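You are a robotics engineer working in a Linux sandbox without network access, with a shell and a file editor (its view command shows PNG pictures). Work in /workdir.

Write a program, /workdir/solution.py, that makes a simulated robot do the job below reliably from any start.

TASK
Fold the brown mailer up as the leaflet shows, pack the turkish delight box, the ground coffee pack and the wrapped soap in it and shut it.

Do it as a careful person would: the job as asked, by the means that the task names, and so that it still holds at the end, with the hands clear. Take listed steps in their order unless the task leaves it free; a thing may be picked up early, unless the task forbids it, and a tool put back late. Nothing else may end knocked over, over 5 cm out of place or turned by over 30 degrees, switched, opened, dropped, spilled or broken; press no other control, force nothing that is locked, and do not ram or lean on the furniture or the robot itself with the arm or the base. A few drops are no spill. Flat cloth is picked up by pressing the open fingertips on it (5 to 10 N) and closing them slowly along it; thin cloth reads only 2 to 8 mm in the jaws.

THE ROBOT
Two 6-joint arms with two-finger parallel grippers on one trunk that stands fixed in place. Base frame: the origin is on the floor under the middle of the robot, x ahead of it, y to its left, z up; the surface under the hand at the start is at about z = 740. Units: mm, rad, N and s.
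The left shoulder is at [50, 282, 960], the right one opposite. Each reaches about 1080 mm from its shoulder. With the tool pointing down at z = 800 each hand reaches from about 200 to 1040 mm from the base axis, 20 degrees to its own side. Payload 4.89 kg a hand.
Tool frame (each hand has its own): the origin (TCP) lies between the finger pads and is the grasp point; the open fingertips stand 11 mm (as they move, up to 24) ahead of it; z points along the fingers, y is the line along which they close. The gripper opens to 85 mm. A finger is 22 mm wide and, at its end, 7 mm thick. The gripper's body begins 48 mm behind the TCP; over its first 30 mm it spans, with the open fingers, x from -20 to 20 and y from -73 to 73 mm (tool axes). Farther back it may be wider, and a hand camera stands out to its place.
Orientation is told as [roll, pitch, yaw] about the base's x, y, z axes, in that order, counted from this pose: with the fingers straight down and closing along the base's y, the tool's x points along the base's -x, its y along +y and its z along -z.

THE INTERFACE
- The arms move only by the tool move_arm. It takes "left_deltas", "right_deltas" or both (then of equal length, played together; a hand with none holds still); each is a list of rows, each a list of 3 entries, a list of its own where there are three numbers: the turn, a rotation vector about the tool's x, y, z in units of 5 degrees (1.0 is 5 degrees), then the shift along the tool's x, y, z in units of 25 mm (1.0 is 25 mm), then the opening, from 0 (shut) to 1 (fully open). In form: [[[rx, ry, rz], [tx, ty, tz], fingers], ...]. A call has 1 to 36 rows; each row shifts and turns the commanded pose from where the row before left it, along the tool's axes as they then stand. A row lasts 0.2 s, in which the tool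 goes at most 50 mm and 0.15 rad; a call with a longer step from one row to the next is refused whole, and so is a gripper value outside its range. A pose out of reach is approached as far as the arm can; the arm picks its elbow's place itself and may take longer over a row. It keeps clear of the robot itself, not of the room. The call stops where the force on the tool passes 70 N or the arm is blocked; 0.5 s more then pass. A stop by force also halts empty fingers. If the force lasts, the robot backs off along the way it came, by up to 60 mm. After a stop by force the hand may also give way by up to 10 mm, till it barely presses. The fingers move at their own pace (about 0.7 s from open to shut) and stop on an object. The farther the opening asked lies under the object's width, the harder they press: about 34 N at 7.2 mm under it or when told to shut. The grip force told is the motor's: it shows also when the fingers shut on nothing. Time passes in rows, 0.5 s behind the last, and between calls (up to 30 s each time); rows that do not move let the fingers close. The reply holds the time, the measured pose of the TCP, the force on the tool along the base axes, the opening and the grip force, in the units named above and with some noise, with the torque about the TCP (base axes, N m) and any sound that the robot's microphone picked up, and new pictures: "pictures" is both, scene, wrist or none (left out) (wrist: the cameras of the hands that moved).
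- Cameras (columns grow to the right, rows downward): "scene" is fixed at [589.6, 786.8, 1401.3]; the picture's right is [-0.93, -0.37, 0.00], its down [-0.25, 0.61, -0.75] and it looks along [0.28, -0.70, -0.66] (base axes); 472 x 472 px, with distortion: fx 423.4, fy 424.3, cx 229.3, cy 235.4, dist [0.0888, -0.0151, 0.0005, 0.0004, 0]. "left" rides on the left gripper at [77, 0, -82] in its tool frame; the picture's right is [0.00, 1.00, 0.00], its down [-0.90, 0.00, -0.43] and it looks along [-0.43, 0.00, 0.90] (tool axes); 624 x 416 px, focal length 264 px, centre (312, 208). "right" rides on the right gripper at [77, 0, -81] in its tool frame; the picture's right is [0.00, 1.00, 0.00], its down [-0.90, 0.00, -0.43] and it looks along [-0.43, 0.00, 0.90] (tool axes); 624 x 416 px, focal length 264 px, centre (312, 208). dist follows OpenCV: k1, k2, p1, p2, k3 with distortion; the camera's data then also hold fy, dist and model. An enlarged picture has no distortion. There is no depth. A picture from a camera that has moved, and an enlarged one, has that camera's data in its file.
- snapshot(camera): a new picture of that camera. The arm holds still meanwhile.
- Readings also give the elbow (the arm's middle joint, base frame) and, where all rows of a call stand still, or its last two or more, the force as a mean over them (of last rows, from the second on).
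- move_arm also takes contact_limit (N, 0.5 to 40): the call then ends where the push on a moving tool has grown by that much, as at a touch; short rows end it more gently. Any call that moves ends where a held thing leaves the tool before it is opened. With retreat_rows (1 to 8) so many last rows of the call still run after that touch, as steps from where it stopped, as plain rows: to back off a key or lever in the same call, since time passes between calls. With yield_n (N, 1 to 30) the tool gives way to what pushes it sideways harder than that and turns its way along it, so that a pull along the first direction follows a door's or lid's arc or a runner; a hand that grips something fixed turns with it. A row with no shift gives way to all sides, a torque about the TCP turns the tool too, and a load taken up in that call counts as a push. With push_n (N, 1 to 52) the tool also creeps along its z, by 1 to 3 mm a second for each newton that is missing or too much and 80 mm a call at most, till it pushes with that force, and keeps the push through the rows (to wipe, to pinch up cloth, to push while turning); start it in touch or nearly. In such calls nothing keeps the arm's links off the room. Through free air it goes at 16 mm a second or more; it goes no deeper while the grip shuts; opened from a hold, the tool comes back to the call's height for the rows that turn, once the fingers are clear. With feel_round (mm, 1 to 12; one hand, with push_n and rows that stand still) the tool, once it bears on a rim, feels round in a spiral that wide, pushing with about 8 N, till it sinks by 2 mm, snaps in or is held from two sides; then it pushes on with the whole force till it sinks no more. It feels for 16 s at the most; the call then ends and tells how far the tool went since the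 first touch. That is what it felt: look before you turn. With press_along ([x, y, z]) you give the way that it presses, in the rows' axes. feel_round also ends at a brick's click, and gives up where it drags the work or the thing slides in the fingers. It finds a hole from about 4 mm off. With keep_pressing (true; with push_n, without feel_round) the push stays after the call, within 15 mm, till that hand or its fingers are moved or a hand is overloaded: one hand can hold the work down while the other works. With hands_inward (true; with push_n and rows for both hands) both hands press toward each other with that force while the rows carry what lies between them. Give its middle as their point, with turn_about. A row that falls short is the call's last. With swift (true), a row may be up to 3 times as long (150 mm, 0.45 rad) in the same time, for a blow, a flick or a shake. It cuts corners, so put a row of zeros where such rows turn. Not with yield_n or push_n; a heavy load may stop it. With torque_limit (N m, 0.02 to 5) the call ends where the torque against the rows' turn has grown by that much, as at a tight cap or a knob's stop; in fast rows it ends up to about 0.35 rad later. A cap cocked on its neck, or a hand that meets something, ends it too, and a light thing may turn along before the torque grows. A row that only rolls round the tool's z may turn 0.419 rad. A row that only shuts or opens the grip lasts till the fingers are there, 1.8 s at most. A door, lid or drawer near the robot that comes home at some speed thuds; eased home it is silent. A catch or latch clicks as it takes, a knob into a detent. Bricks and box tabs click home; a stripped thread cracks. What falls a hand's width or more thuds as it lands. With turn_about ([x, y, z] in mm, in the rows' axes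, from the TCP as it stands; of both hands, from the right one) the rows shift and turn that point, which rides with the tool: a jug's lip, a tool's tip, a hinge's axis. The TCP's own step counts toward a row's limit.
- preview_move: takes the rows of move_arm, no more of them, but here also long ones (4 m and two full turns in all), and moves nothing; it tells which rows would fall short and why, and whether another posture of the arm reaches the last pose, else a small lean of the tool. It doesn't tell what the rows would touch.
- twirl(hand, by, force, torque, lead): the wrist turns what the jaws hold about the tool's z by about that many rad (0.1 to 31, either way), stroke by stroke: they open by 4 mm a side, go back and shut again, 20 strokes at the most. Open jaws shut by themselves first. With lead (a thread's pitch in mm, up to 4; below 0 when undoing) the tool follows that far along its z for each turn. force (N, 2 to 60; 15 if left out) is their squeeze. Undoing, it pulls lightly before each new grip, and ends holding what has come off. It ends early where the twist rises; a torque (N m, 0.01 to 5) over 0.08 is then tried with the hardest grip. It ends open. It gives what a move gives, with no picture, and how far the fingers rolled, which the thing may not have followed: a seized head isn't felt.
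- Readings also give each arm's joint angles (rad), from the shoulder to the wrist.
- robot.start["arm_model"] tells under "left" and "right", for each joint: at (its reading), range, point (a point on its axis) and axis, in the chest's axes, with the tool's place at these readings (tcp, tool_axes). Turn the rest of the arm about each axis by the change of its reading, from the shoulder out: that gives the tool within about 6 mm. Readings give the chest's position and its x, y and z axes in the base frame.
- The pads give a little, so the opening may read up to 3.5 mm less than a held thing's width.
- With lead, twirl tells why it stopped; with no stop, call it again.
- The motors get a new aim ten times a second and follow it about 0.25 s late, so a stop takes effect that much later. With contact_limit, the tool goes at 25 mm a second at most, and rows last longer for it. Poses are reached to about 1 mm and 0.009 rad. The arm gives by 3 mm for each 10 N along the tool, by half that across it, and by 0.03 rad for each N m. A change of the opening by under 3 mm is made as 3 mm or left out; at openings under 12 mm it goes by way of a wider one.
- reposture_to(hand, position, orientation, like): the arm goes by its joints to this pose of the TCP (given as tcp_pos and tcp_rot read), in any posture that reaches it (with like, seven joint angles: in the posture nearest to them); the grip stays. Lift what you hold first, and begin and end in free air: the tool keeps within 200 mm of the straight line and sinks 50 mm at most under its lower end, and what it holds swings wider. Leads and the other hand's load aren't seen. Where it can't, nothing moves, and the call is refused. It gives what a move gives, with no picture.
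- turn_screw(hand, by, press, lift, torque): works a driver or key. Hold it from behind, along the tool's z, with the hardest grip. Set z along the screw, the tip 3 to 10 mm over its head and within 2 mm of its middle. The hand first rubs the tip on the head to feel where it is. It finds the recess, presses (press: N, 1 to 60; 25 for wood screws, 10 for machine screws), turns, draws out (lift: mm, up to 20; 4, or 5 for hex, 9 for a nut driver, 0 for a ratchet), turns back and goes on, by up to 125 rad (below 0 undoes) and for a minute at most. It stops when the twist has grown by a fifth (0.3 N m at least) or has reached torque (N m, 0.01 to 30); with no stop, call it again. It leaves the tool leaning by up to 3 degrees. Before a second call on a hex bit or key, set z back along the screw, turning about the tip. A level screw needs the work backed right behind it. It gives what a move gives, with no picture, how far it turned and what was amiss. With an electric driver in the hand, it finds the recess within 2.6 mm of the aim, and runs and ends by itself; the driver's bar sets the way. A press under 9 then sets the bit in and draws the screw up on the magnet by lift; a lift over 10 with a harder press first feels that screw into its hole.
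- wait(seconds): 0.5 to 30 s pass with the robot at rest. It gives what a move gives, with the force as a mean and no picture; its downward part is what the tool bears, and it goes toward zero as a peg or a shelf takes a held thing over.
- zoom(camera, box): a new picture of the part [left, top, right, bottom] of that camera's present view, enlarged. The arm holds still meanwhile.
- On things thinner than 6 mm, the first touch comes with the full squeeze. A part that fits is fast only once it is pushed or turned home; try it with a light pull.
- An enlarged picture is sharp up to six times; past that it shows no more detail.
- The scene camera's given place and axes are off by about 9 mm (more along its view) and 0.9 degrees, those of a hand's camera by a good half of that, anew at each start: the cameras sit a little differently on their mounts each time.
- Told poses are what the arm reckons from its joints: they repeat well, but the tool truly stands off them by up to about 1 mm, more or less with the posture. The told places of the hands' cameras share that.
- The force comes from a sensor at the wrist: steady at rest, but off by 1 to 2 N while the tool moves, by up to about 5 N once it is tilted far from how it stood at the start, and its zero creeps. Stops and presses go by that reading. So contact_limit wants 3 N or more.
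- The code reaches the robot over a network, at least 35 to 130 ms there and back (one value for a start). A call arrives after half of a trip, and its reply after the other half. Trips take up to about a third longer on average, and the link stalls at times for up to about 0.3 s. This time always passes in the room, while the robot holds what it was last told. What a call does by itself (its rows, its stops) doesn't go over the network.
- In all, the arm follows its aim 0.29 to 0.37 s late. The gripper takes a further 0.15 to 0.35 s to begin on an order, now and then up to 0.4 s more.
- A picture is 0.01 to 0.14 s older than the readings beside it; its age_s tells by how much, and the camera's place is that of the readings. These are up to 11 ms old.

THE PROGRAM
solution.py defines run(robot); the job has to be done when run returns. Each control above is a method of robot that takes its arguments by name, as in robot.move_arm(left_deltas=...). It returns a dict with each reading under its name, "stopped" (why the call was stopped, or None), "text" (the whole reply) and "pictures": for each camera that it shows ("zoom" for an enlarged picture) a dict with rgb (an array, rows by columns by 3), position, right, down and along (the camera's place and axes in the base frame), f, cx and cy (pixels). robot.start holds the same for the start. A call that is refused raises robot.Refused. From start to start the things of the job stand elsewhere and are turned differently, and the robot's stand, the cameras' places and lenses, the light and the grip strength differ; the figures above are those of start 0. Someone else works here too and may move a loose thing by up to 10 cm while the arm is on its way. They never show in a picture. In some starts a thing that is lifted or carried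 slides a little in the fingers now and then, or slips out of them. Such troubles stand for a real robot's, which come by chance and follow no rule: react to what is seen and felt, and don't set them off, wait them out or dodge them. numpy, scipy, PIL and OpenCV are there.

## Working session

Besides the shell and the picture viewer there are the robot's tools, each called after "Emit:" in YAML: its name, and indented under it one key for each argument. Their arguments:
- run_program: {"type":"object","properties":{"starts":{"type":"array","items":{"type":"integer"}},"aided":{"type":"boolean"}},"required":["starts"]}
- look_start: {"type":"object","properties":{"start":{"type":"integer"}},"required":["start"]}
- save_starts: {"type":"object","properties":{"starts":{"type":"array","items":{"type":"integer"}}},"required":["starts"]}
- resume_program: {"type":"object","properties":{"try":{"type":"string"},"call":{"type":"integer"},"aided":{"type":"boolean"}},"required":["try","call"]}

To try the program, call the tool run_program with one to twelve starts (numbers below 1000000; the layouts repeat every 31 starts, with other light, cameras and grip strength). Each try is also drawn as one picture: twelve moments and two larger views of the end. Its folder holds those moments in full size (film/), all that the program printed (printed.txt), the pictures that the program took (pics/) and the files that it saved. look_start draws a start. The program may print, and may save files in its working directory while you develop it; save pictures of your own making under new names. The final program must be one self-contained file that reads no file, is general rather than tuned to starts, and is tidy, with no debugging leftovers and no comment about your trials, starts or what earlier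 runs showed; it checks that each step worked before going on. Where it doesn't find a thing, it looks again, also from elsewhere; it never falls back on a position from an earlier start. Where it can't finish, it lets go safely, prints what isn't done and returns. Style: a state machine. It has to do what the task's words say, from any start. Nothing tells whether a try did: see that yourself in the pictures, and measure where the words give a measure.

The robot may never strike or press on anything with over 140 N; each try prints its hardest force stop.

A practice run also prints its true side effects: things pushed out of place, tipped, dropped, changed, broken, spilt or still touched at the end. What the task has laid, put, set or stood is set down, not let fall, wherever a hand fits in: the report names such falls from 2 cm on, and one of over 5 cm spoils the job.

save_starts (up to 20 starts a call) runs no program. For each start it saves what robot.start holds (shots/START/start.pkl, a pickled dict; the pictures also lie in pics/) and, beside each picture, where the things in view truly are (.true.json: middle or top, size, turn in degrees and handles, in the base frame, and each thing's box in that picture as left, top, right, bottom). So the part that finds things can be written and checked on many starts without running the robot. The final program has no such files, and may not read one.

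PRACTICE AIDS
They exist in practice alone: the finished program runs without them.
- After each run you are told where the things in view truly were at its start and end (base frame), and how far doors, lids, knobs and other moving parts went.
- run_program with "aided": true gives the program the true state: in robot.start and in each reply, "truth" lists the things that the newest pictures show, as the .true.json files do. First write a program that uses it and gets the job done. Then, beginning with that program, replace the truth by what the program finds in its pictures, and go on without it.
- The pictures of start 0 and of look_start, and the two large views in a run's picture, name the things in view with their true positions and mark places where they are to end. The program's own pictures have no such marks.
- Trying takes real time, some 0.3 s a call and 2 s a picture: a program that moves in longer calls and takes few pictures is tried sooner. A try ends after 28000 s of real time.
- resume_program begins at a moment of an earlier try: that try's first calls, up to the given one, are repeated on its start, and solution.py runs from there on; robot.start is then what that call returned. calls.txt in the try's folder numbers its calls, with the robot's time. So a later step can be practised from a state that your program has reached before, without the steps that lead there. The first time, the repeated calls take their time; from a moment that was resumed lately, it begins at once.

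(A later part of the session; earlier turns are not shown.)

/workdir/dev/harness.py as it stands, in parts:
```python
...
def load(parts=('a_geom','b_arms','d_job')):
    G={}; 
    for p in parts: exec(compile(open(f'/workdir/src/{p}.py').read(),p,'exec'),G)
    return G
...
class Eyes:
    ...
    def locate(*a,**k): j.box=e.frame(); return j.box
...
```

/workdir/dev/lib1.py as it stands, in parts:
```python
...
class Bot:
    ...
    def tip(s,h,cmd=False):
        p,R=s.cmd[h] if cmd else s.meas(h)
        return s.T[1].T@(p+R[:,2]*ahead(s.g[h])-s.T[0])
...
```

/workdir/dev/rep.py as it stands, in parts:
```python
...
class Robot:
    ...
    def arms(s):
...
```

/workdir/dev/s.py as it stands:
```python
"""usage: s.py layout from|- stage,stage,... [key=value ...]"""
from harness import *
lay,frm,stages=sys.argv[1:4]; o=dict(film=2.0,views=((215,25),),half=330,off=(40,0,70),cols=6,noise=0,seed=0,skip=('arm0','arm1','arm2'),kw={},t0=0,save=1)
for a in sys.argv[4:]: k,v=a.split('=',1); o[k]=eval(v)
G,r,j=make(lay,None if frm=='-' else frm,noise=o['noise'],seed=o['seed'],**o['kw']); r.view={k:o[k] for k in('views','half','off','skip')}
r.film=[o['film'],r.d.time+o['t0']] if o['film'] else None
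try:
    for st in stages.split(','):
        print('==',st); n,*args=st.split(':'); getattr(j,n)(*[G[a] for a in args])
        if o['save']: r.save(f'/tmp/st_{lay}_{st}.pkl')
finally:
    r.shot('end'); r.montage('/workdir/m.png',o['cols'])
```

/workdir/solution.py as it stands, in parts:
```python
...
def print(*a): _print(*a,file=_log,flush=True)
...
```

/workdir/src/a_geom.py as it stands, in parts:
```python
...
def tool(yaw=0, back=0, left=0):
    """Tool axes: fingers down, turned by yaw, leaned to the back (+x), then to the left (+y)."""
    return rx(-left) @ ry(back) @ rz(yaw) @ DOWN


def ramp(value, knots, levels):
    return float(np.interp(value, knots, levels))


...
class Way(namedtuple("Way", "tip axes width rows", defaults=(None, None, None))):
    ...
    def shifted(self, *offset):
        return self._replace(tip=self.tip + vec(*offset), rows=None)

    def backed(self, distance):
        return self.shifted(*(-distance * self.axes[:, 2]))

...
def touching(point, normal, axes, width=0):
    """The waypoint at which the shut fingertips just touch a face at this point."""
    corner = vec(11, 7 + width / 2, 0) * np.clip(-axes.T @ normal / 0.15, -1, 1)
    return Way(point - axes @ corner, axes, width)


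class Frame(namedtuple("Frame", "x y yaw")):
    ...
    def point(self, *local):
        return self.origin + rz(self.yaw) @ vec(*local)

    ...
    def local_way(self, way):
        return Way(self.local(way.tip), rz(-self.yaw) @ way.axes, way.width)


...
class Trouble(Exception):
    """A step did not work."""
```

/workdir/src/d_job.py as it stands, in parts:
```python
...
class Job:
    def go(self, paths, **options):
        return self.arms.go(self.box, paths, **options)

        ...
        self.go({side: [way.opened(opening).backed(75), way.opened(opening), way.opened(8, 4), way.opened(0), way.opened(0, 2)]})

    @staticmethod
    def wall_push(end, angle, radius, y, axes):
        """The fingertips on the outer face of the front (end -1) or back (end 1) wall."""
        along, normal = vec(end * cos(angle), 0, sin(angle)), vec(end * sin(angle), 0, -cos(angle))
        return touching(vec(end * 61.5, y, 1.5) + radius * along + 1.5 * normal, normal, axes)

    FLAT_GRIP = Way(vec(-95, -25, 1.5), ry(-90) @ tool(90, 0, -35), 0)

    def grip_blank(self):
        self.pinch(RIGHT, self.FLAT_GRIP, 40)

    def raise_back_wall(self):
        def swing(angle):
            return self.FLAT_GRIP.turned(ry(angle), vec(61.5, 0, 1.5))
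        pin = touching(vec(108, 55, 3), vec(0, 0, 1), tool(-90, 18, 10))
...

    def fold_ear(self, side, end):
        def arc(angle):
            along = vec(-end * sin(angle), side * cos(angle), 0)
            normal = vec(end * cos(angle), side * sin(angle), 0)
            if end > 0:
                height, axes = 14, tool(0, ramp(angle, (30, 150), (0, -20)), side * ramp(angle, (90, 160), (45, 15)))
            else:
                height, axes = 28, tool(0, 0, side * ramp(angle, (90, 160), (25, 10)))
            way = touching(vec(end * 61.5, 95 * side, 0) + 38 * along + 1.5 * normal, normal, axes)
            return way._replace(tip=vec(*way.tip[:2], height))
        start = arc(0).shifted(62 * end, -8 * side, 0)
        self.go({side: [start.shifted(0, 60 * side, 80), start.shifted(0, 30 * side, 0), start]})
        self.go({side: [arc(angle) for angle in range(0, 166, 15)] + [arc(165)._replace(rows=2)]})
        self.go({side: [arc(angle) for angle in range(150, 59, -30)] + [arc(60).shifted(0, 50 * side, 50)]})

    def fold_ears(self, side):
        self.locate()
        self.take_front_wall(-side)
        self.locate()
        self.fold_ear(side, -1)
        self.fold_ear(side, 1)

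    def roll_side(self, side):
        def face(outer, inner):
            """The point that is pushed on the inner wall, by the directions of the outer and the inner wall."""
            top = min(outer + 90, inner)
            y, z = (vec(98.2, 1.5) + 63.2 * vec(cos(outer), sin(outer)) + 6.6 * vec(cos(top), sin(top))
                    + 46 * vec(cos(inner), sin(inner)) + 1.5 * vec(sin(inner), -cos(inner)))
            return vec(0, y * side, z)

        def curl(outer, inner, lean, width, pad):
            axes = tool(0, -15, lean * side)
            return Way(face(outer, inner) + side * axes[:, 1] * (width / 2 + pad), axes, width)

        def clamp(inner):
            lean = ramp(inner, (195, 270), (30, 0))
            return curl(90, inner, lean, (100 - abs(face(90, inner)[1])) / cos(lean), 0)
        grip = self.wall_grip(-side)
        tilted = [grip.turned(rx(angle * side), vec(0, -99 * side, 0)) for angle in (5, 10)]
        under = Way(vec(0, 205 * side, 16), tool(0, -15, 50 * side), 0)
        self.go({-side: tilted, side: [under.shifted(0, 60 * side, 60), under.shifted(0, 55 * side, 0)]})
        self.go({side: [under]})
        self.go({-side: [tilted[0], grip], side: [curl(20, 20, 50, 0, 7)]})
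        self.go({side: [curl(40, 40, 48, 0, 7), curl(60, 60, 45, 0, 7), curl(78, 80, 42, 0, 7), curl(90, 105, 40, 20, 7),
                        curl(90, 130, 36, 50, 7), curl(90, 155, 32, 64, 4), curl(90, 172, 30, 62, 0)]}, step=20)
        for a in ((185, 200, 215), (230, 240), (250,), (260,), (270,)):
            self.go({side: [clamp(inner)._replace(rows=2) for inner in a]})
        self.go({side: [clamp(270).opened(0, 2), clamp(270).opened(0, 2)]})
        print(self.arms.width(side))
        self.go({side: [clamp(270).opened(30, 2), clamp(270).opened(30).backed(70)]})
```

View /workdir/m.png

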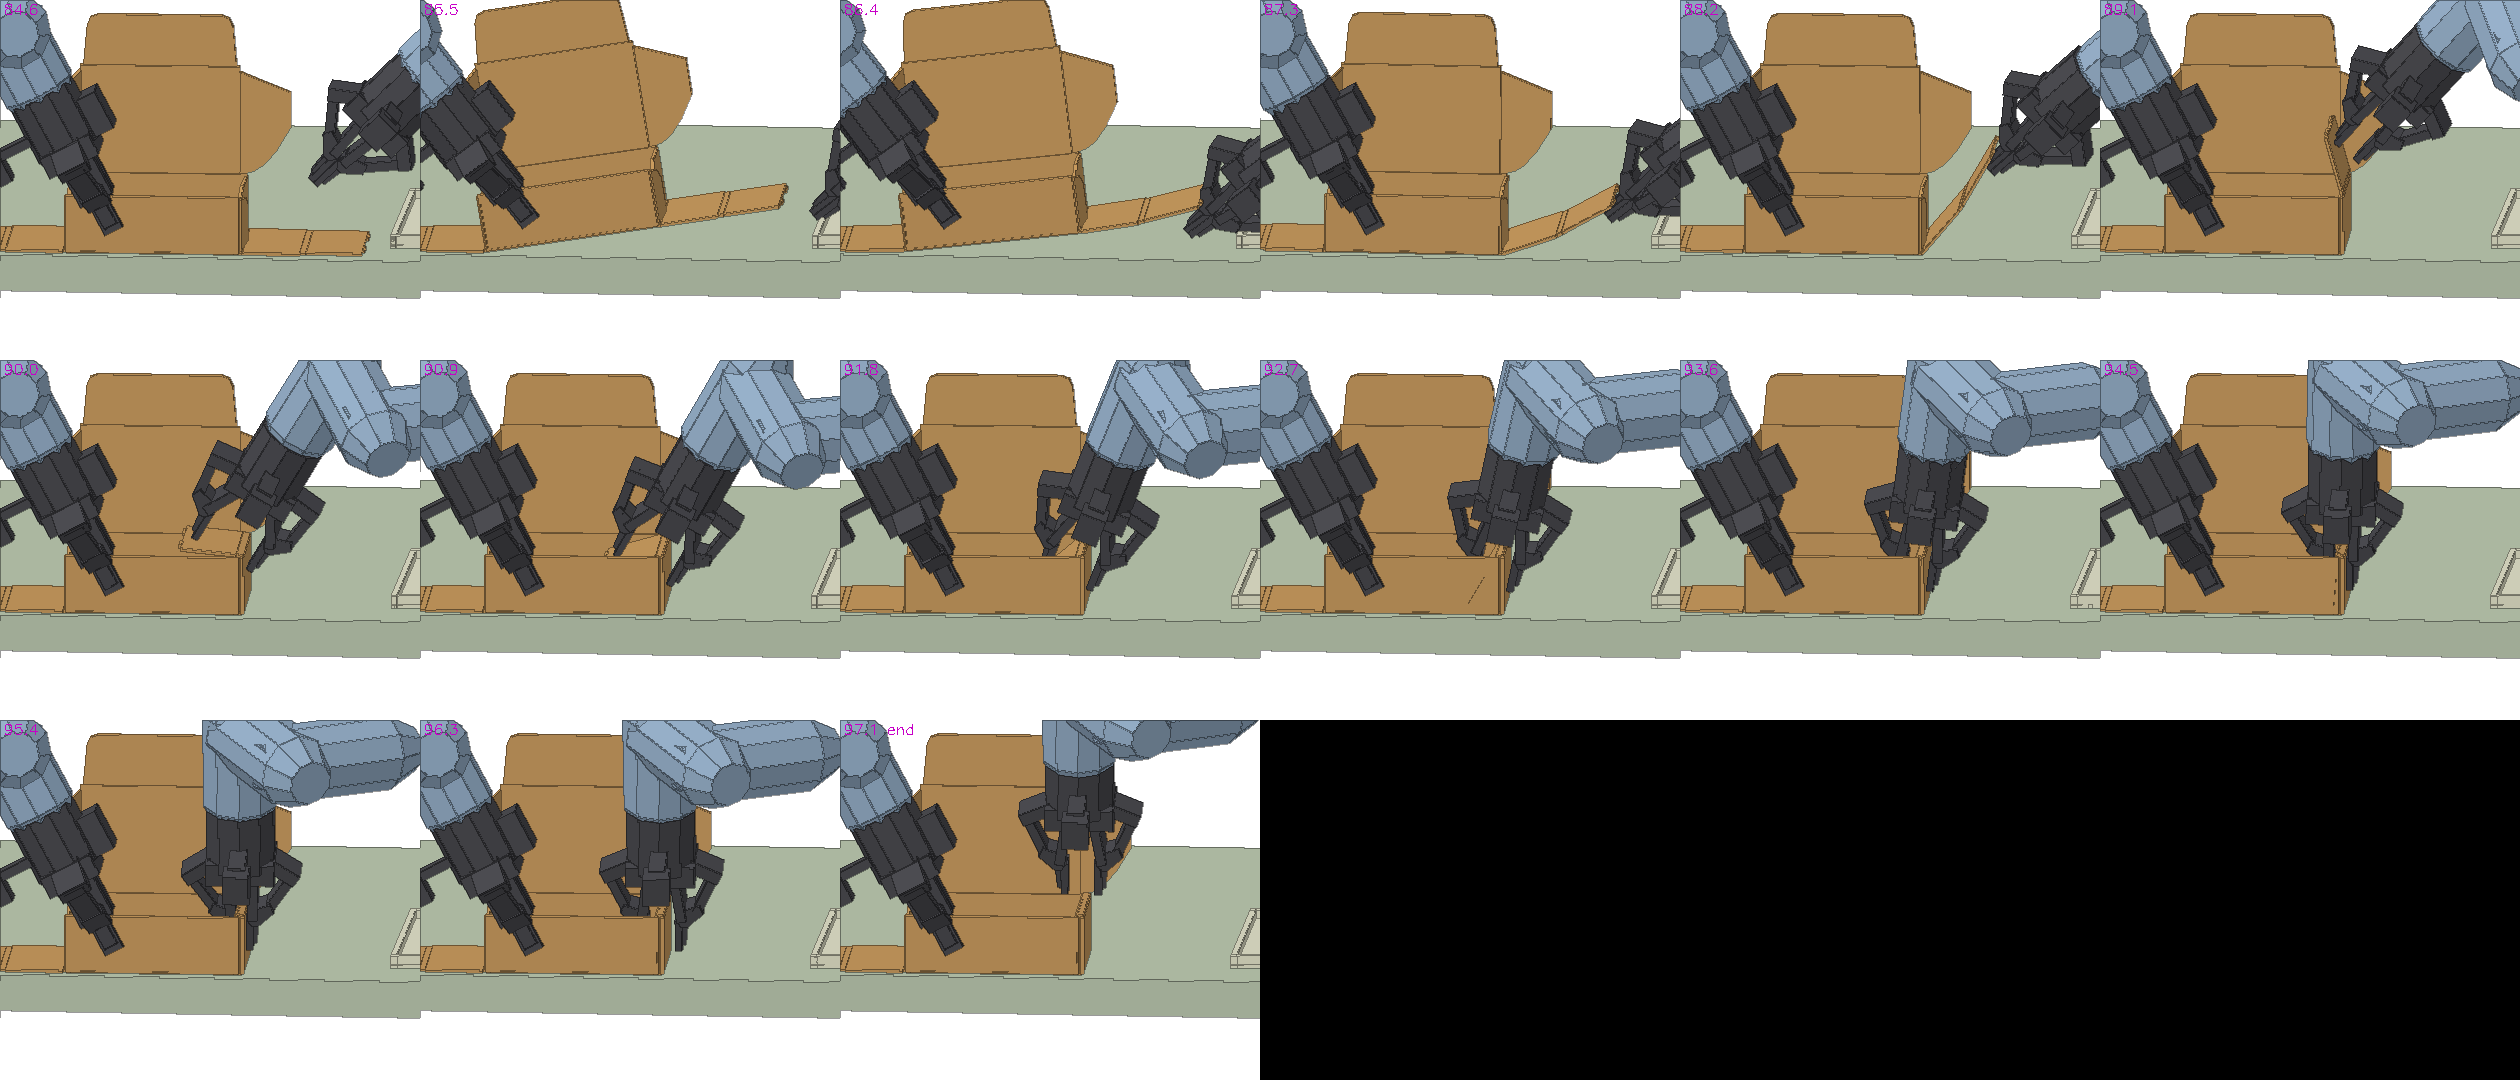

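```bash
cd /workdir; sed -n '/^def run/,$p' runs/013_start0/solution.py; head -30 runs/013_start0/log.txt; for r in 008 009 010 011 012; do grep -l "drag" runs/${r}_start0/solution.py; done; python3 - <<'E'
import pickle
s=pickle.load(open('/workdir/shots/0/start.pkl','rb'))
print(s.keys()); print({k:v for k,v in s['pictures']['left'].items() if k!='rgb'}); print({k:v for k,v in s['pictures']['scene'].items() if k!='rgb'})
E
cat shots/0/pics/000_left.true.json | head -c 1500
```

```text
def run(robot):
    b=Bot(robot); b.frame_from_truth(); b.T=(b.T[0],rot('z',8.8))
    b.go(left=[((0,0,30),ori(0,0,0),85),((0,0,4),)],right=[((-200,-200,160),ori(0,0,0),0)])
    b.go(left=[((0,0,-0.5),),((0,0,-0.5),)])
    c0=b.T[0]; b.T=(c0+(-50,10,0),rot('z',4))
    b.go(left=[((0,0,-0.5),ori(0))],step=8); b.look()
    b.T=(V(665,225,740),np.eye(3))
    b.go(left=[((0,0,-3),),((0,0,-3),ori(0))],step=8); b.look()
    b.go(left=[((0,0,-3),)]); b.release('left'); b.look(); c,th=b.frame_from_truth()
    if c[0]>672:
        b.go(left=[((0,0,20),ori(0)),((0,0,-3),),((0,0,-3),)]); b.T=(V(660,225,740),np.eye(3)); b.go(left=[((0,0,-3),ori(0))],step=8); b.release('left'); b.look(); c,th=b.frame_from_truth()
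    if c[0]>682: return
    b.go(left=[((40,55,20),ori(0,5,0)),((40,55,4),)]); b.hold2('left',20,(1,0))
    h='right'; y=-65
    def mv(*p,**k): b.go(**{h:[(q,) for q in p]},**k)
    b.go(right=[((-160,y,60),ori(0,-35,0)),((-160,y,-18),),((-128,y,-18),),((-122,y,10),None,None,4),((-112,y,28),ori(0,-15,0),None,3),((-94,y,42),ori(0),None,3)])
    def arc(a):
        a=rad(a)
        if a<rad(80): return (-61.5-11-63*np.cos(a)-1.5*np.sin(a),y,max(2,min(63*np.sin(a)-10,44)))
        return (-61.5-11-45*np.cos(a)-1.5*np.sin(a),y,1.5+45*np.sin(a)-1.5*np.cos(a))
    mv(*[arc(q) for q in np.arange(80,151,10)],step=12); b.wait(); b.look(tag='150')
    if b.truth['front wall']['now']<60: return
    mv(*[arc(q) for q in np.arange(150,55,-15)],step=20); b.look(tag='released')
    mv(*[arc(q) for q in np.arange(60,171,10)],step=20); b.wait(); b.look(tag='170')
    mv(arc(175),arc(178),step=3); b.wait(); b.look(tag='178')
    mv(*[arc(q) for q in np.arange(170,55,-15)],step=20); b.look(tag='released')
    mv((-110,y,85),(-35,y,85),(-35,y,45))
    def back(a):
        a=rad(a); return (-61.5+11-45*np.cos(a)+1.5*np.sin(a),y,1.5+45*np.sin(a)+1.5*np.cos(a))
    for a in (70,45,10):
        mv(*[back(q) for q in list(np.arange(90,a,-15))+[a]],step=20); b.wait(); b.look(tag=f'back {a}')
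        mv(*[back(q) for q in np.arange(a,101,15)],(-35,y,45),step=20); b.look(tag='released')
    mv((-35,y,85),(-130,y,85),(-130,y,35)); mv(*[arc(q) for q in np.arange(50,151,10)],step=20); b.wait(4); b.look(tag='150')
    mv(*[arc(q) for q in np.arange(150,55,-15)],step=20); b.look(tag='released')
 t2 l: tip[-0.5  0.3  4. ] e[-0.5  0.3 -0. ] F[ 0.4 -1.4  0.2] w85.3 r: tip[-200.  -199.8  160.3] e[-0.   0.2  0.3] F[0.  0.2 0.5] w0.0 
 t3 l: tip[-0.5  0.2  2.5] e[-0.5  0.2  3. ] F[-1.  -0.3  6.4] w85.5 
 t6 l: tip[ 1.1 -0.   2.7] e[ 1.1 -0.   3.2] F[ 2.1 -0.9  5.2] w85.5 
  look  ([740.0, 209.0, 741.0], 7.0, 0) 
 t8 l: tip[ 1.  -1.1  1.5] e[ 1.  -1.1  4.5] F[ 4.  -0.7  9. ] w86.8 
  look  ([699.0, 212.0, 741.0], 5.0, 0) 
 t9 l: tip[ 1.  -1.1  1.5] e[ 1.  -1.1  4.5] F[ 3.5 -0.5  9.9] w86.8 
   TEXT stopped in row 2 (left hand): the held thing left the tool; the commanded pose is now the measured one
release t10 l: tip[-1.2 -0.3 21.3] e[0. 0. 0.] F[0.5 0.  0.5] w85.3 stopped in row 2 (
  look  ([699.0, 212.0, 742.0], 5.0, 0) 
 t12 l: tip[ 0.1 -0.1  2.3] e[ 0.1 -0.1  5.3] F[-4.9  1.3 12.8] w85.5 
 t14 l: tip[ 3.4 -1.5  1.3] e[ 3.4 -1.5  4.3] F[ 4.1 -2.   9.4] w86.8 
   TEXT stopped in row 2 (left hand): the held thing left the tool; the commanded pose is now the measured one
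release t15 l: tip[-0.2 -0.1 21.6] e[0. 0. 0.] F[ 0.7  0.  -1. ] w85.3 stopped in row 2 (
  look  ([668.0, 218.0, 741.0], 3.0, 0) 
 t16 l: tip[40.1 55.1  4.3] e[0.1 0.1 0.3] F[ 0.5 -0.2  0.4] w85.3 
hold t18 l: tip[40.  54.9  2.8] e[0. 0. 0.] F[-6.8  1.6 20.8] w85.5 
trim t20 l: tip[40.1 54.9  2.8] e[0. 0. 0.] F[ 1.7  0.9 18.4] w85.5 
 t25 r: tip[-95.1 -64.   43. ] e[-1.1  1.   1. ] F[-4.   1.7  0.1] w0.0 
 t27 r: tip[-35.5 -64.2  30.1] e[-1.2  0.8  4.8] F[-6.9  0.7  8.9] w0.0 
  wait l: tip[41.  54.9  2.7] F[ 2.6 -0.9 19.2] r: tip[-34.9 -63.9  29.8] F[-5.6  0.3  8.2]
  look 150 ([671.0, 216.0, 741.0], 4.0, 0) FW=141 LFE=-12 RFE=-12
 t31 r: tip[-105.4  -64.5   44.5] e[-0.1  0.5  0.5] F[0.5 0.4 0.2] w0.0 
  look released ([671.0, 216.0, 741.0], 4.0, 0) FW=76
 t34 r: tip[-31.1 -64.6  24.1] e[-2.7  0.4 13.3] F[-13.4  -4.5  26.2] w0.0 
  wait l: tip[41.  54.9  2.6] F[ 2.1 -0.9 21.5] r: tip[-27.5 -64.8  17.5] F[-2.5 -0.2 13.7]
  look 170 ([671.0, 216.0, 741.0], 4.0, 0) FW=159 LFE=-70 RFE=-70
 t37 r: tip[-26.9 -64.6  16.1] e[ 0.7  0.4 11.5] F[-6.4 -2.4 21.1] w0.0 
  wait l: tip[41.  54.9  2.6] F[ 2.6 -0.7 20.3] r: tip[-26.9 -64.6  16. ] F[-6.6 -2.3 21.2]
  look 178 ([671.0, 216.0, 741.0], 4.0, 0) FW=161 LFE=-77 RFE=-77
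dict_keys(['stopped', 'text', 't', 'left_tcp_pos', 'left_tcp_rot', 'left_wrist_force', 'left_wrist_torque', 'left_grip_width', 'left_finger_force', 'left_joint angles', 'left_elbow', 'right_tcp_pos', 'right_tcp_rot', 'right_wrist_force', 'right_wrist_torque', 'right_grip_width', 'right_finger_force', 'right_joint angles', 'right_elbow', 'chest position', 'chest axes', 'pictures', 'arm_model'])
{'position': array([ 572.5,  240.8, 1056.9]), 'right': array([0.e+00, 1.e+00, 4.e-04]), 'down': array([ 9.026e-01, -2.000e-04,  4.303e-01]), 'along': array([ 4.303e-01,  4.000e-04, -9.026e-01]), 'f': 264.4, 'cx': 312.0, 'cy': 208.0, 'age_s': 0.109}
{'position': array([ 589.6,  786.8, 1401.3]), 'right': array([-0.9273, -0.3742,  0.    ]), 'down': array([-0.2455,  0.6083, -0.7548]), 'along': array([ 0.2824, -0.6999, -0.656 ]), 'f': 423.4, 'cx': 229.3, 'cy': 235.4, 'fy': 424.3, 'dist': array([ 0.0888, -0.0151,  0.0005,  0.0004,  0.    ]), 'model': 'radial', 'age_s': 0.098}
{"time_s": 0.0, "things": [{"name": "brown mailer", "centre": [773.0, 206.0, 741.0], "size": [196.0, 123.0, 3.0], "yaw": -81.0, "tilt": 0, "foot_top_z": [740.0, 743.0], "box": [201, 188, 360, 284]}, {"name": "turkish delight box", "centre": [710.0, -120.0, 755.0], "size": [85.0, 52.0, 22.0], "yaw": -90.0, "tilt": 0, "foot_top_z": [744.0, 766.0], "box": [0, 180, 66, 226]}, {"name": "brown mailer inside", "top": [777.0, 207.0, 743.0], "size": [152.0, 96.0], "yaw": -81.0}, {"name": "ground coffee pack", "centre": [775.0, -215.0, 754.0], "size": [70.0, 45.0, 20.0], "yaw": -90.0, "tilt": 0, "foot_top_z": [744.0, 764.0], "box": [0, 238, 11, 263]}, {"name": "wrapped soap", "centre": [835.0, -115.0, 754.0], "size": [60.0, 42.0, 20.0], "yaw": -90.0, "tilt": 0, "foot_top_z": [744.0, 764.0], "box": [30, 266, 93, 298]}, {"name":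 "brown mailer front wall", "centre": [682.0, 192.0, 741.0], "moves": "turns", "axis": [-0.15, 0.99, 0.0], "pivot": [712.0, 197.0, 741.0], "now": 0.0, "shut_open": [90.0, 0.0], "box": [185, 138, 351, 211]}, {"name": "brown mailer left front ear", "centre": [664.0, 313.0, 741.0], "handles": [[664.0, 335.0, 741.0]], "moves": "turns", "axis": [0.99, 0.15, 0.0], "pivot": [666.0, 285.0, 741.0], "now": -0.0, "shut_open": [90.0, 0.0], "box": [345, 137, 397, 187]}, {"name": "brown mailer left outer wall", "centre": [753.0, 335.0, 741.0], "moves": "turns", "axis": [0.99, 0.15, 0.0], "pivot": [758.0, 303.0, 741.0], "now": 0.0, "shut_open": [90.0, 0.0], "box": [353, 180, 406
```

```bash
cd /workdir/dev; python3 - <<'E'
p='/workdir/src/d_job.py'; s=open(p).read()
a=s.index('    def fold_ear(self'); b=s.index('    def fold_ears')
s=s[:a]+'''    def fold_ear(self, side, end):
        def arc(angle):
            along = vec(-end * sin(angle), side * cos(angle), 0)
            normal = vec(end * cos(angle), side * sin(angle), 0)
            if end > 0:
                height, axes = 14, tool(0, ramp(angle, (75, 150), (0, -16)), 46 * side)
            else:
                height, axes = 28, tool(0, 0, side * ramp(angle, (90, 160), (25, 10)))
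            way = touching(vec(end * 61.5, 95 * side, 0) + 37 * along + 1.5 * normal, normal, axes)
            return way._replace(tip=vec(*way.tip[:2], height))
        start = arc(0).shifted(58 * end, -6 * side, 0)
        self.go({side: [start.backed(85), start]})
        self.go({side: [arc(angle) for angle in range(0, 166, 15)] + [arc(165)._replace(rows=2)]})
        self.go({side: [arc(150), arc(135), arc(120).backed(20), arc(105).backed(70), arc(90).backed(120)]})

'''+s[b:]
s=s.replace("for angle in (5, 10)]","for angle in (7, 14)]").replace("under = Way(vec(0, 205 * side, 16)","under = Way(vec(0, 205 * side, 36)").replace("under.shifted(0, 60 * side, 60), under.shifted(0, 55 * side, 0)]","under.shifted(0, 60 * side, 60), under.shifted(0, 45 * side, 4)]").replace("side: [curl(20, 20, 50, 0, 7)]","side: [curl(26, 26, 50, 0, 7)]")
s=s.replace("    FLAT_GRIP =",'''    def drag_blank(self, goal):
        for _ in range(6):
            self.locate()
            shift = vec(goal.x - self.box.x, goal.y - self.box.y, 0)
            if abs(shift[0]) < 7 and abs(shift[1]) < 15:
                return
            down = Way(self.box.point(45, 0, -4), tool(), 85)
            self.arms.go(ROOM, {LEFT: [ROOM.local_way(way) for way in (down.shifted(0, 0, 35), down.shifted(0, 0, 10), down._replace(rows=2))]})
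            end = ROOM.local_way(down).shifted(*(1.2 * shift))
            self.arms.go(ROOM, {LEFT: [end, end.shifted(0, 0, 12), end.shifted(0, 0, 22), end.shifted(0, 0, 40)]}, step=10)
        raise Trouble("the mailer does not follow the fingers")

    FLAT_GRIP =''')
open(p,'w').write(s)
E
python3 s.py nom fold_front_wall fold_ears:LEFT,let_go:RIGHT,fold_ears:RIGHT,roll_side:RIGHT,let_go:LEFT,locate,take_front_wall:RIGHT,roll_side:LEFT film=0 | cut -c1-330
```

```text
== fold_ears:LEFT
 47.9 L20 (653.0,223.6,-0.0) th1.3 tilt0 FW=90 BW=95 LFE=-46 LBE=-45 LLW=3 RFE=-46 RBE=-45 | r.pada/FW:34 r.padb/FW:34
 51.0 L99 (653.0,223.6,-0.0) th1.3 tilt0 FW=90 BW=95 LFE=-46 LBE=-45 LLW=3 RFE=-46 RBE=-45 | r.pada/FW:34 r.padb/FW:34
 54.3 L100 (652.7,223.6,-0.0) th1.4 tilt0 FW=90 BW=94 LFE=164 LBE=-45 LLW=3 RFE=-46 RBE=-45 | r.pada/FW:35 r.padb/FW:35 l.pada/LFE:2 l.padb/LFE:1 l.carrierb/LFE:2
 56.0 L101 (652.9,223.6,-0.0) th1.4 tilt0 FW=90 BW=94 LFE=96 LBE=-45 LLW=3 RFE=-45 RBE=-45 | r.pada/FW:35 r.padb/FW:34 l.padb/LFE:1
 57.5 L99 (652.9,223.6,-0.0) th1.4 tilt0 FW=90 BW=94 LFE=96 LBE=-45 LLW=3 RFE=-45 RBE=-45 | r.pada/FW:34 r.padb/FW:34
 60.8 L100 (654.3,222.1,0.4) th0.5 tilt0 FW=90 BW=82 LFE=96 LBE=156 LLW=95 RFE=-45 RBE=-45 | r.pada/FW:36 r.padb/FW:35 l.pada/LBE:4 l.follb/LBE:3 l.padb/LBE:9 l.drvb/LLW:9
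 62.5 L101 (653.1,223.1,-0.0) th1.2 tilt0 FW=90 BW=85 LFE=95 LBE=88 LLW=49 RFE=-45 RBE=-44 | r.pada/FW:34 r.padb/FW:35 l.drvb/LLW:2 l.padb/LBE:1
== let_go:RIGHT
 64.2 L86 (653.1,223.1,-0.0) th1.2 tilt0 FW=90 BW=85 LFE=95 LBE=88 LLW=49 RFE=-45 RBE=-44 | 
== fold_ears:RIGHT
 68.7 L20 (653.1,223.1,-0.0) th1.2 tilt0 FW=90 BW=86 LFE=95 LBE=88 LLW=49 RFE=-45 RBE=-44 | l.pada/FW:34 l.padb/FW:34
 71.8 L99 (653.1,223.1,-0.0) th1.2 tilt0 FW=90 BW=86 LFE=95 LBE=87 LLW=49 RFE=-45 RBE=-44 | l.pada/FW:34 l.padb/FW:34
 75.1 L100 (652.8,223.2,-0.0) th1.1 tilt0 FW=90 BW=86 LFE=95 LBE=87 LLW=49 RFE=164 RBE=-44 | l.pada/FW:35 l.padb/FW:35 r.padb/RFE:2 r.pada/RFE:1 r.carriera/RFE:2
 76.9 L101 (653.0,223.1,-0.0) th1.2 tilt0 FW=90 BW=86 LFE=95 LBE=87 LLW=48 RFE=96 RBE=-44 | l.pada/FW:34 l.padb/FW:35 r.pada/RFE:1
 78.4 L99 (653.0,223.1,-0.0) th1.2 tilt0 FW=90 BW=87 LFE=94 LBE=87 LLW=48 RFE=96 RBE=-44 | l.pada/FW:34 l.padb/FW:34
 81.7 L100 (653.8,224.1,-0.0) th1.7 tilt0 FW=90 BW=79 LFE=94 LBE=87 LLW=48 RFE=95 RBE=157 RLW=44 | l.pada/FW:35 l.padb/FW:37 r.pada/RBE:5 r.folla/RBE:9 r.padb/RBE:5 r.drva/RLW:11
 83.4 L101 (653.2,223.6,-0.0) th1.3 tilt0 FW=90 BW=84 LFE=94 LBE=87 LLW=48 RFE=95 RBE=89 RLW=43 | l.pada/FW:35 l.padb/FW:34 r.pada/RBE:1
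== roll_side:RIGHT
 84.5 L128 (653.0,227.1,23.1) th1.2 tilt13 FW=90 BW=85 LFE=94 LBE=87 LOW=13 LLW=48 RFE=95 RBE=89 RLW=43 | l.pada/FW:34 l.padb/FW:34
 85.2 L129 (652.6,228.6,21.8) th1.1 tilt12 FW=90 BW=85 LFE=94 LBE=87 LOW=11 LLW=48 RFE=95 RBE=89 RLW=43 | l.pada/FW:34 l.padb/FW:36 r.folla/RIW:7
 85.9 L130 (653.1,223.9,0.3) th1.3 tilt0 FW=90 BW=85 LFE=94 LBE=87 LOW=2 LLW=48 RFE=95 RBE=89 ROW=25 RWT=5 RIW=5 RLW=43 | l.pada/FW:34 l.padb/FW:34 r.folla/RIW:3 r.carriera/RIW:1
 88.6 L131 (653.2,224.1,-0.0) th1.4 tilt0 FW=90 BW=80 LFE=94 LBE=87 LOW=2 LLW=48 RFE=95 RBE=90 ROW=90 RWT=77 RIW=8 RLW=67 | l.pada/FW:34 l.padb/FW:35 r.carriera/RIW:2 r.pada/RIW:8
 90.1 L134 (653.3,224.2,-0.0) th1.5 tilt0 FW=90 BW=83 LFE=94 LBE=86 LOW=2 LLW=48 RFE=92 RBE=90 ROW=90 RWT=106 RIW=19 RLW=67 | l.pada/FW:34 l.padb/FW:34 r.pada/RIW:2 r.padb/ROW:4 r.pack/RLW:1
 91.2 L134 (653.3,224.0,-0.0) th1.4 tilt0 FW=90 BW=83 LFE=94 LBE=86 LOW=2 LLW=48 RFE=90 RBE=90 ROW=90 RWT=106 RIW=44 RLW=67 | l.pada/FW:34 l.padb/FW:34 r.padb/ROW:5 r.pada/RIW:2 r.pack/RLW:1
 91.9 L134 (653.3,223.7,-0.0) th1.4 tilt0 FW=90 BW=83 LFE=94 LBE=86 LOW=2 LLW=48 RFE=90 RBE=90 ROW=90 RWT=105 RIW=54 RLW=67 | l.pada/FW:34 l.padb/FW:34 r.padb/ROW:4 r.pada/RIW:6 r.pack/RLW:0
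 92.6 L134 (653.3,223.2,-0.0) th1.3 tilt0 FW=90 BW=83 LFE=94 LBE=86 LOW=2 LLW=48 RFE=90 RBE=90 ROW=89 RWT=85 RIW=82 RLW=67 | l.pada/FW:34 l.padb/FW:34 r.pack/RLW:0 r.padb/ROW:22 r.pada/RIW:29
 93.3 L134 (653.3,223.3,-0.0) th1.3 tilt0 FW=90 BW=83 LFE=94 LBE=86 LOW=2 LLW=48 RFE=90 RBE=90 ROW=90 RWT=71 RIW=107 RLW=66 | l.pada/FW:34 l.padb/FW:34 r.padb/ROW:20 r.pada/RIW:24 r.pack/RLW:0
 94.4 L135 (653.3,223.5,-0.0) th1.3 tilt0 FW=90 BW=83 LFE=94 LBE=86 LOW=2 LLW=48 RFE=90 RBE=90 ROW=90 RWT=73 RIW=107 RLW=66 | l.pada/FW:34 l.padb/FW:34 r.padb/ROW:34 r.pada/RIW:36
9.0
 95.5 L137 (653.1,223.7,-0.0) th1.2 tilt0 FW=90 BW=83 LFE=94 LBE=86 LOW=2 LLW=48 RFE=90 RBE=90 ROW=90 RWT=84 RIW=96 RLW=66 | l.pada/FW:34 l.padb/FW:34 r.pack/RLW:1 r.padb/ROW:13 r.pada/RIW:15
== let_go:LEFT
 97.2 L86 (653.1,223.7,-0.0) th1.2 tilt0 FW=90 BW=83 LFE=94 LBE=86 LOW=2 LLW=48 RFE=90 RBE=90 ROW=90 RWT=84 RIW=95 RLW=66 | 
== locate
== take_front_wall:RIGHT
101.7 L20 (653.2,223.7,-0.0) th1.2 tilt0 FW=90 BW=83 LFE=93 LBE=86 LOW=2 LLW=47 RFE=90 RBE=90 ROW=90 RWT=85 RIW=95 RLW=65 | r.pada/FW:34 r.padb/FW:34
== roll_side:LEFT
104.8 L128 (653.2,220.3,23.0) th1.3 tilt13 FW=90 BW=83 LFE=93 LBE=86 LOW=2 LLW=47 RFE=90 RBE=90 ROW=90 RWT=85 RIW=95 RLW=65 | r.pada/FW:34 r.padb/FW:34
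105.5 L129 (653.1,218.2,21.0) th1.2 tilt12 FW=90 BW=84 LFE=93 LBE=86 LOW=4 LLW=47 RFE=90 RBE=90 ROW=90 RWT=85 RIW=94 RLW=65 | r.pada/FW:35 r.padb/FW:34 l.follb/LIW:12
106.2 L130 (653.2,223.4,0.2) th1.2 tilt0 FW=90 BW=84 LFE=93 LBE=86 LOW=25 LWT=5 LIW=5 LLW=47 RFE=90 RBE=90 ROW=90 RWT=85 RIW=94 RLW=65 | r.pada/FW:34 r.padb/FW:34 l.follb/LIW:4 l.carrierb/LIW:1
108.9 L131 (653.4,223.0,-0.0) th1.0 tilt0 FW=90 BW=76 LFE=93 LBE=90 LOW=90 LWT=76 LIW=8 LLW=77 RFE=90 RBE=90 ROW=90 RWT=85 RIW=94 RLW=65 | r.pada/FW:35 r.padb/FW:34 l.carrierb/LIW:1 l.padb/LIW:8 l.pada/LOW:2
110.4 L134 (653.4,222.9,-0.0) th1.0 tilt0 FW=90 BW=79 LFE=93 LBE=90 LOW=90 LWT=99 LIW=26 LLW=77 RFE=90 RBE=90 ROW=90 RWT=85 RIW=94 RLW=65 | r.pada/FW:35 r.padb/FW:34 l.padb/LIW:3 l.pada/LOW:5
111.5 L134 (653.4,223.1,-0.0) th1.1 tilt0 FW=90 BW=80 LFE=93 LBE=90 LOW=90 LWT=104 LIW=46 LLW=76 RFE=90 RBE=90 ROW=90 RWT=85 RIW=94 RLW=65 | r.pada/FW:34 r.padb/FW:34 l.pada/LOW:5 l.padb/LIW:2
112.2 L134 (653.4,223.2,-0.0) th1.1 tilt0 FW=90 BW=81 LFE=90 LBE=90 LOW=89 LWT=105 LIW=55 LLW=76 RFE=90 RBE=90 ROW=90 RWT=85 RIW=94 RLW=65 | r.pada/FW:34 r.padb/FW:34 l.pada/LOW:3 l.padb/LIW:4 l.pack/LLW:1
112.9 L134 (653.4,223.7,-0.0) th1.2 tilt0 FW=90 BW=82 LFE=90 LBE=90 LOW=89 LWT=85 LIW=82 LLW=76 RFE=90 RBE=90 ROW=90 RWT=85 RIW=94 RLW=65 | r.pada/FW:34 r.padb/FW:35 l.pada/LOW:22 l.padb/LIW:28
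113.6 L134 (653.4,223.6,-0.0) th1.2 tilt0 FW=90 BW=82 LFE=90 LBE=90 LOW=90 LWT=71 LIW=107 LLW=76 RFE=90 RBE=90 ROW=90 RWT=85 RIW=94 RLW=65 | r.pada/FW:34 r.padb/FW:35 l.pada/LOW:20 l.padb/LIW:22 l.pack/LLW:0
114.7 L135 (653.4,223.4,-0.0) th1.2 tilt0 FW=90 BW=82 LFE=90 LBE=90 LOW=90 LWT=73 LIW=107 LLW=76 RFE=90 RBE=90 ROW=90 RWT=85 RIW=94 RLW=65 | r.pada/FW:34 r.padb/FW:34 l.pada/LOW:34 l.padb/LIW:36 l.pack/LLW:0
9.0
115.8 L137 (653.3,223.4,-0.0) th1.2 tilt0 FW=90 BW=81 LFE=90 LBE=90 LOW=90 LWT=83 LIW=96 LLW=75 RFE=90 RBE=90 ROW=90 RWT=85 RIW=94 RLW=65 | r.pada/FW:34 r.padb/FW:34 l.pack/LLW:0 l.pada/LOW:13 l.padb/LIW:14
```

```bash
cd /workdir/dev; python3 s.py nom fold_front_wall fold_ears:LEFT film=0.35 t0=13 views='((90,3),(90,88))' half=170 off='(40,90,90)' cols=6 skip='("arm","right.","body","cam","stalk")' save=0 | tail -2 | cut -c1-300
```

```text
 60.8 L100 (654.3,222.1,0.4) th0.5 tilt0 FW=90 BW=82 LFE=96 LBE=156 LLW=95 RFE=-45 RBE=-45 | r.pada/FW:36 r.padb/FW:35 l.pada/LBE:4 l.follb/LBE:3 l.padb/LBE:9 l.drvb/LLW:9
 62.5 L101 (653.1,223.1,-0.0) th1.2 tilt0 FW=90 BW=85 LFE=95 LBE=88 LLW=49 RFE=-45 RBE=-44 | r.pada/FW:34 r.padb/FW:35 l.drvb/LLW:2 l.padb/LBE:1
```

View /workdir/m.png

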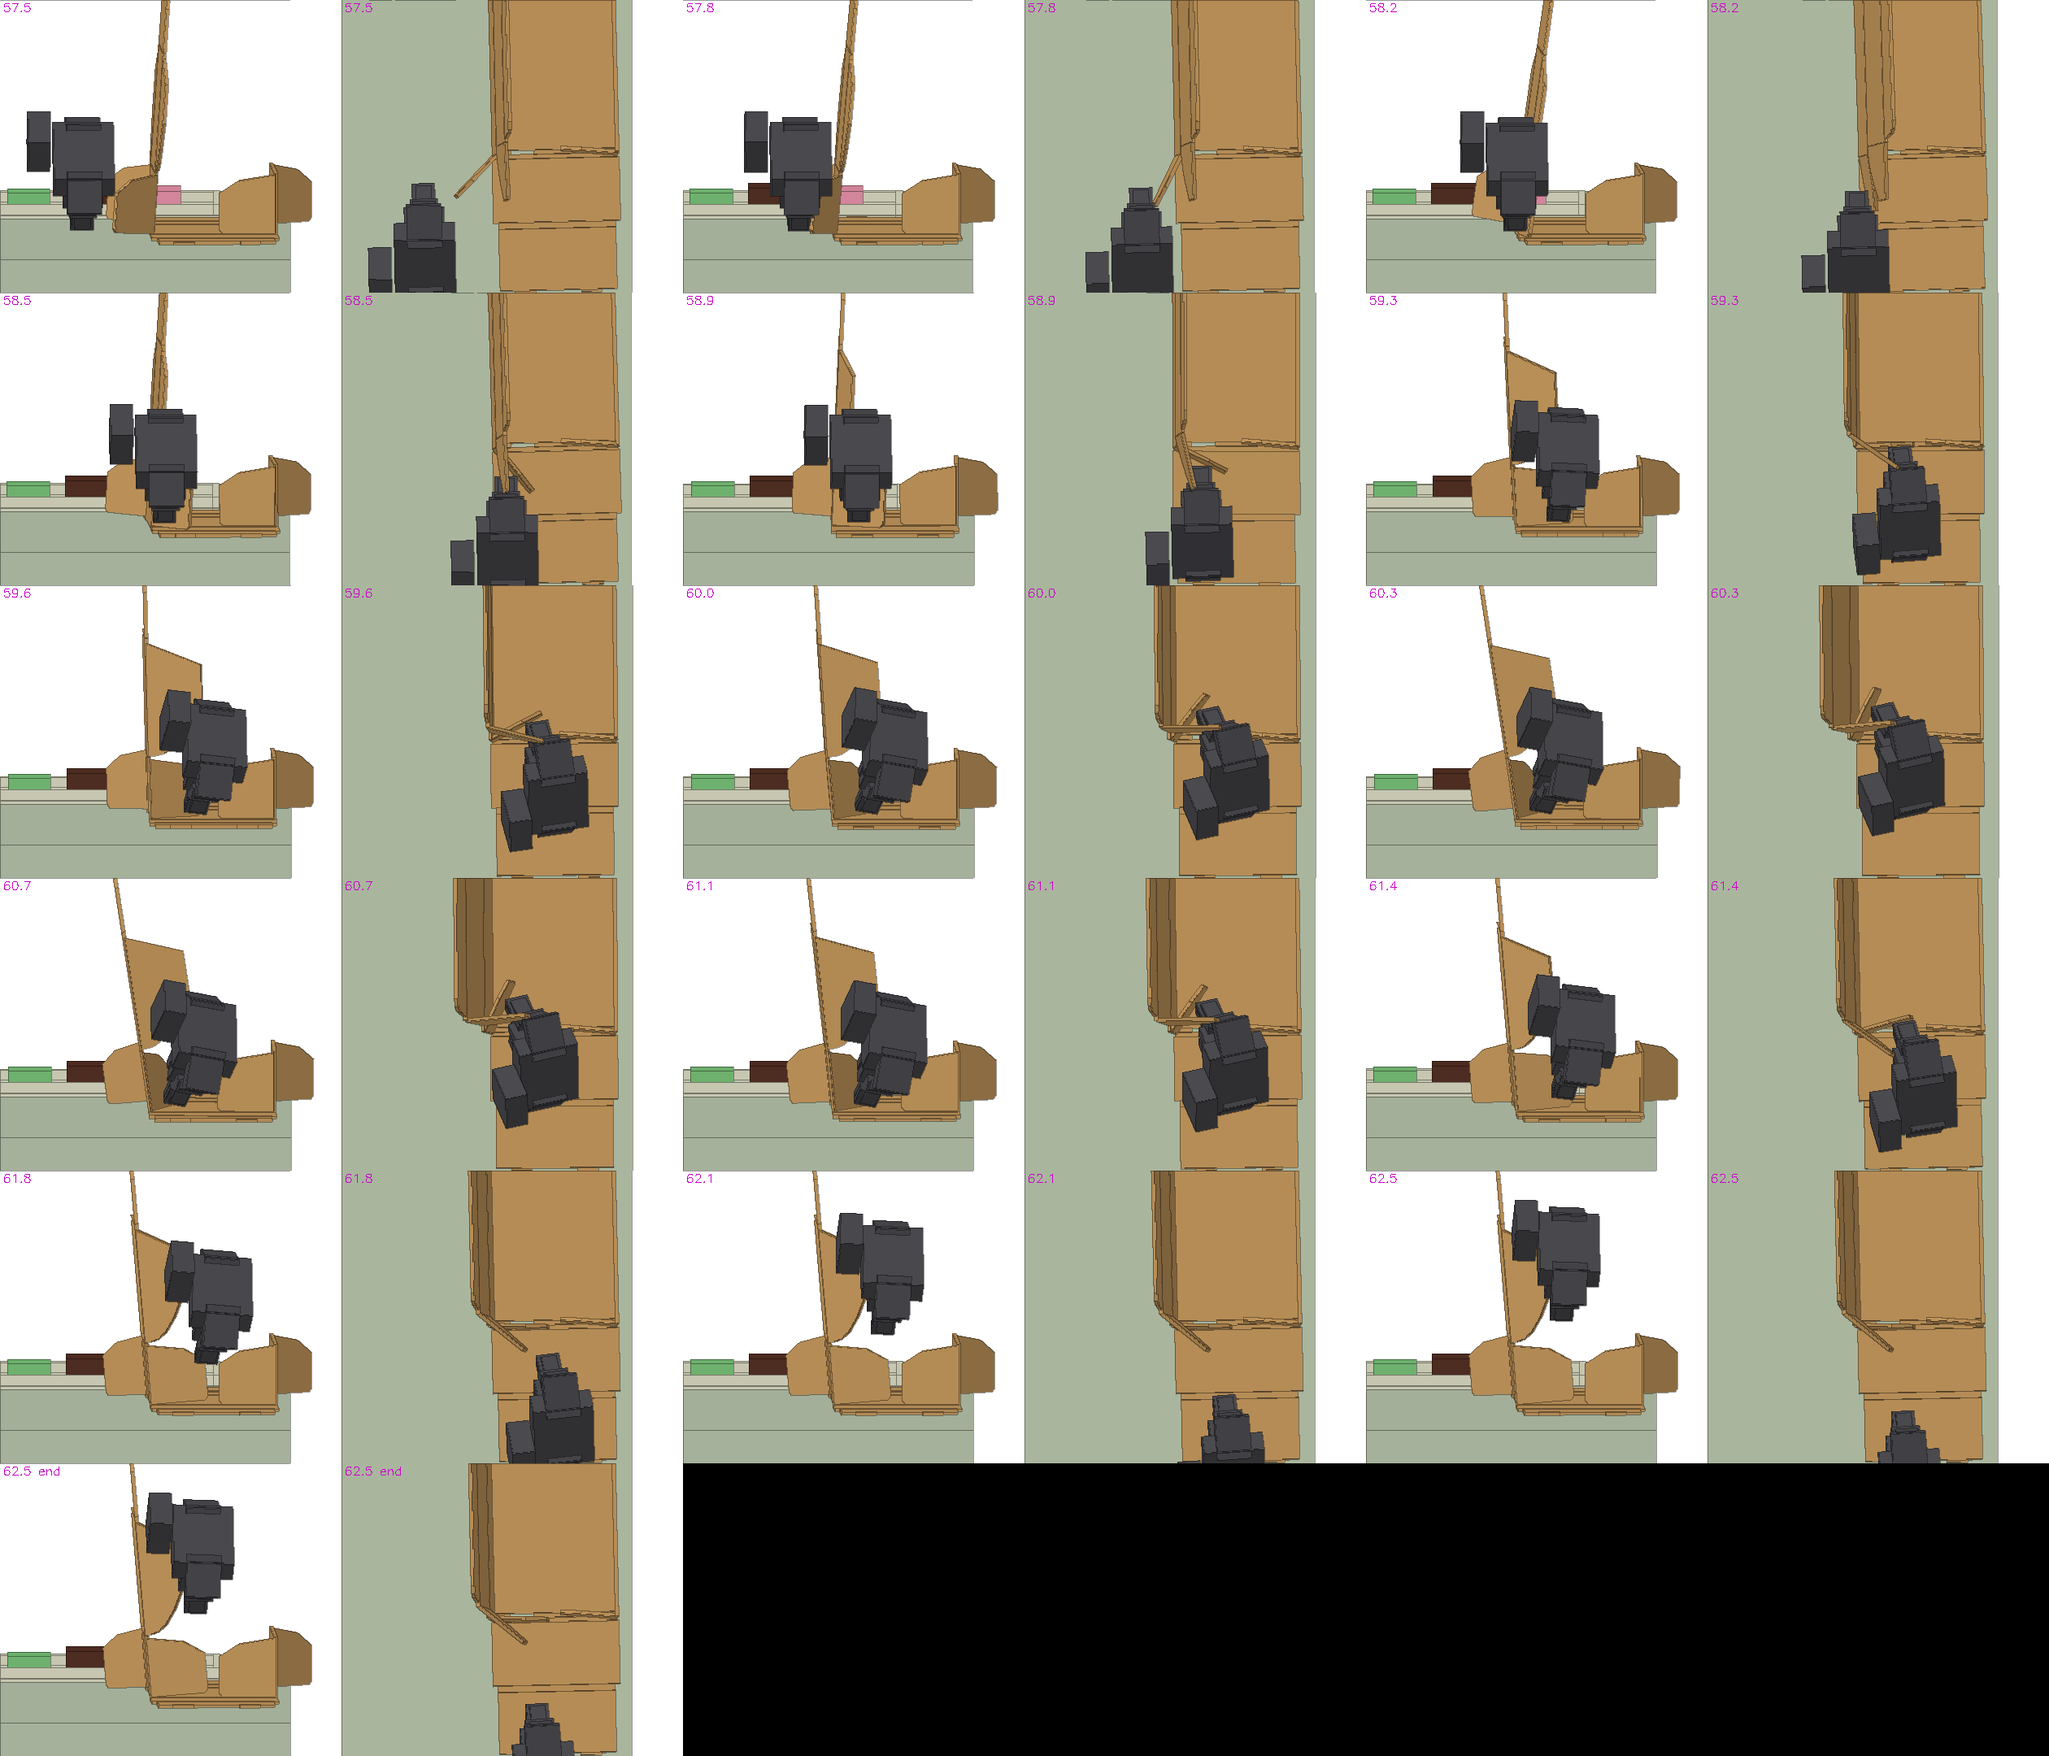

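```bash
cd /workdir/dev; for cfg in "20 53 20 70 -15 40" "18 50 10 60 -18 42" "22 55 30 80 -12 42"; do set -- $cfg; python3 - <<E
import re
p='/workdir/src/d_job.py'; s=open(p).read()
s=re.sub(r"height, axes = \d+, tool\(0, ramp\(angle, \(\d+, \d+\), \(0, -\d+\)\), \d+ \* side\)","height, axes = $1, tool(0, ramp(angle, ($3, $4), (0, $5)), $2 * side)",s)
s=re.sub(r"0\) \+ \d+ \* along \+ 1.5 \* normal, normal, axes\)\n            return way","0) + $6 * along + 1.5 * normal, normal, axes)\n            return way",s)
open(p,'w').write(s)
E
echo $cfg; python3 s.py nom fold_front_wall fold_ears:LEFT film=0 save=0 | tail -3 | cut -c1-330; done
```

```text
20 53 20 70 -15 40
 57.5 L99 (652.9,223.6,-0.0) th1.4 tilt0 FW=90 BW=94 LFE=96 LBE=-45 LLW=3 RFE=-45 RBE=-45 | r.pada/FW:34 r.padb/FW:34
 60.8 L100 (653.5,222.9,-0.0) th1.0 tilt0 FW=90 BW=86 LFE=96 LBE=160 LLW=3 RFE=-45 RBE=-45 | r.pada/FW:39 r.padb/FW:34 l.pada/LBE:5 l.padb/LBE:22
 62.5 L101 (653.1,223.3,-0.0) th1.2 tilt0 FW=90 BW=85 LFE=96 LBE=93 LLW=3 RFE=-45 RBE=-45 | r.pada/FW:34 r.padb/FW:34 l.padb/LBE:1
18 50 10 60 -18 42
 57.5 L99 (652.9,223.6,-0.0) th1.4 tilt0 FW=90 BW=94 LFE=96 LBE=-45 LLW=3 RFE=-45 RBE=-45 | r.pada/FW:34 r.padb/FW:34
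 60.8 L100 (653.4,223.0,-0.0) th1.0 tilt0 FW=90 BW=87 LFE=96 LBE=162 LLW=3 RFE=-45 RBE=-45 | r.pada/FW:35 r.padb/FW:34 l.pada/LBE:1 l.padb/LBE:5 l.follb/LFE:0
 62.5 L101 (653.0,223.7,0.1) th1.4 tilt0 FW=90 BW=86 LFE=85 LBE=94 LLW=3 RFE=-45 RBE=-44 | r.pada/FW:38 r.padb/FW:34 l.padb/LBE:1 l.linkb/LFE:6 l.linka/LFE:6 l.padb/LFE:4
22 55 30 80 -12 42
 57.5 L99 (652.9,223.6,-0.0) th1.4 tilt0 FW=90 BW=94 LFE=96 LBE=-45 LLW=3 RFE=-45 RBE=-45 | r.pada/FW:34 r.padb/FW:34
 60.8 L100 (653.4,223.0,-0.0) th1.0 tilt0 FW=90 BW=85 LFE=96 LBE=160 LLW=3 RFE=-45 RBE=-45 | r.pada/FW:39 r.padb/FW:34 l.pada/LBE:2 l.padb/LBE:19
 62.5 L101 (653.1,223.3,-0.0) th1.2 tilt0 FW=90 BW=85 LFE=96 LBE=93 LLW=3 RFE=-45 RBE=-45 | r.pada/FW:34 r.padb/FW:34 l.padb/LBE:1
```

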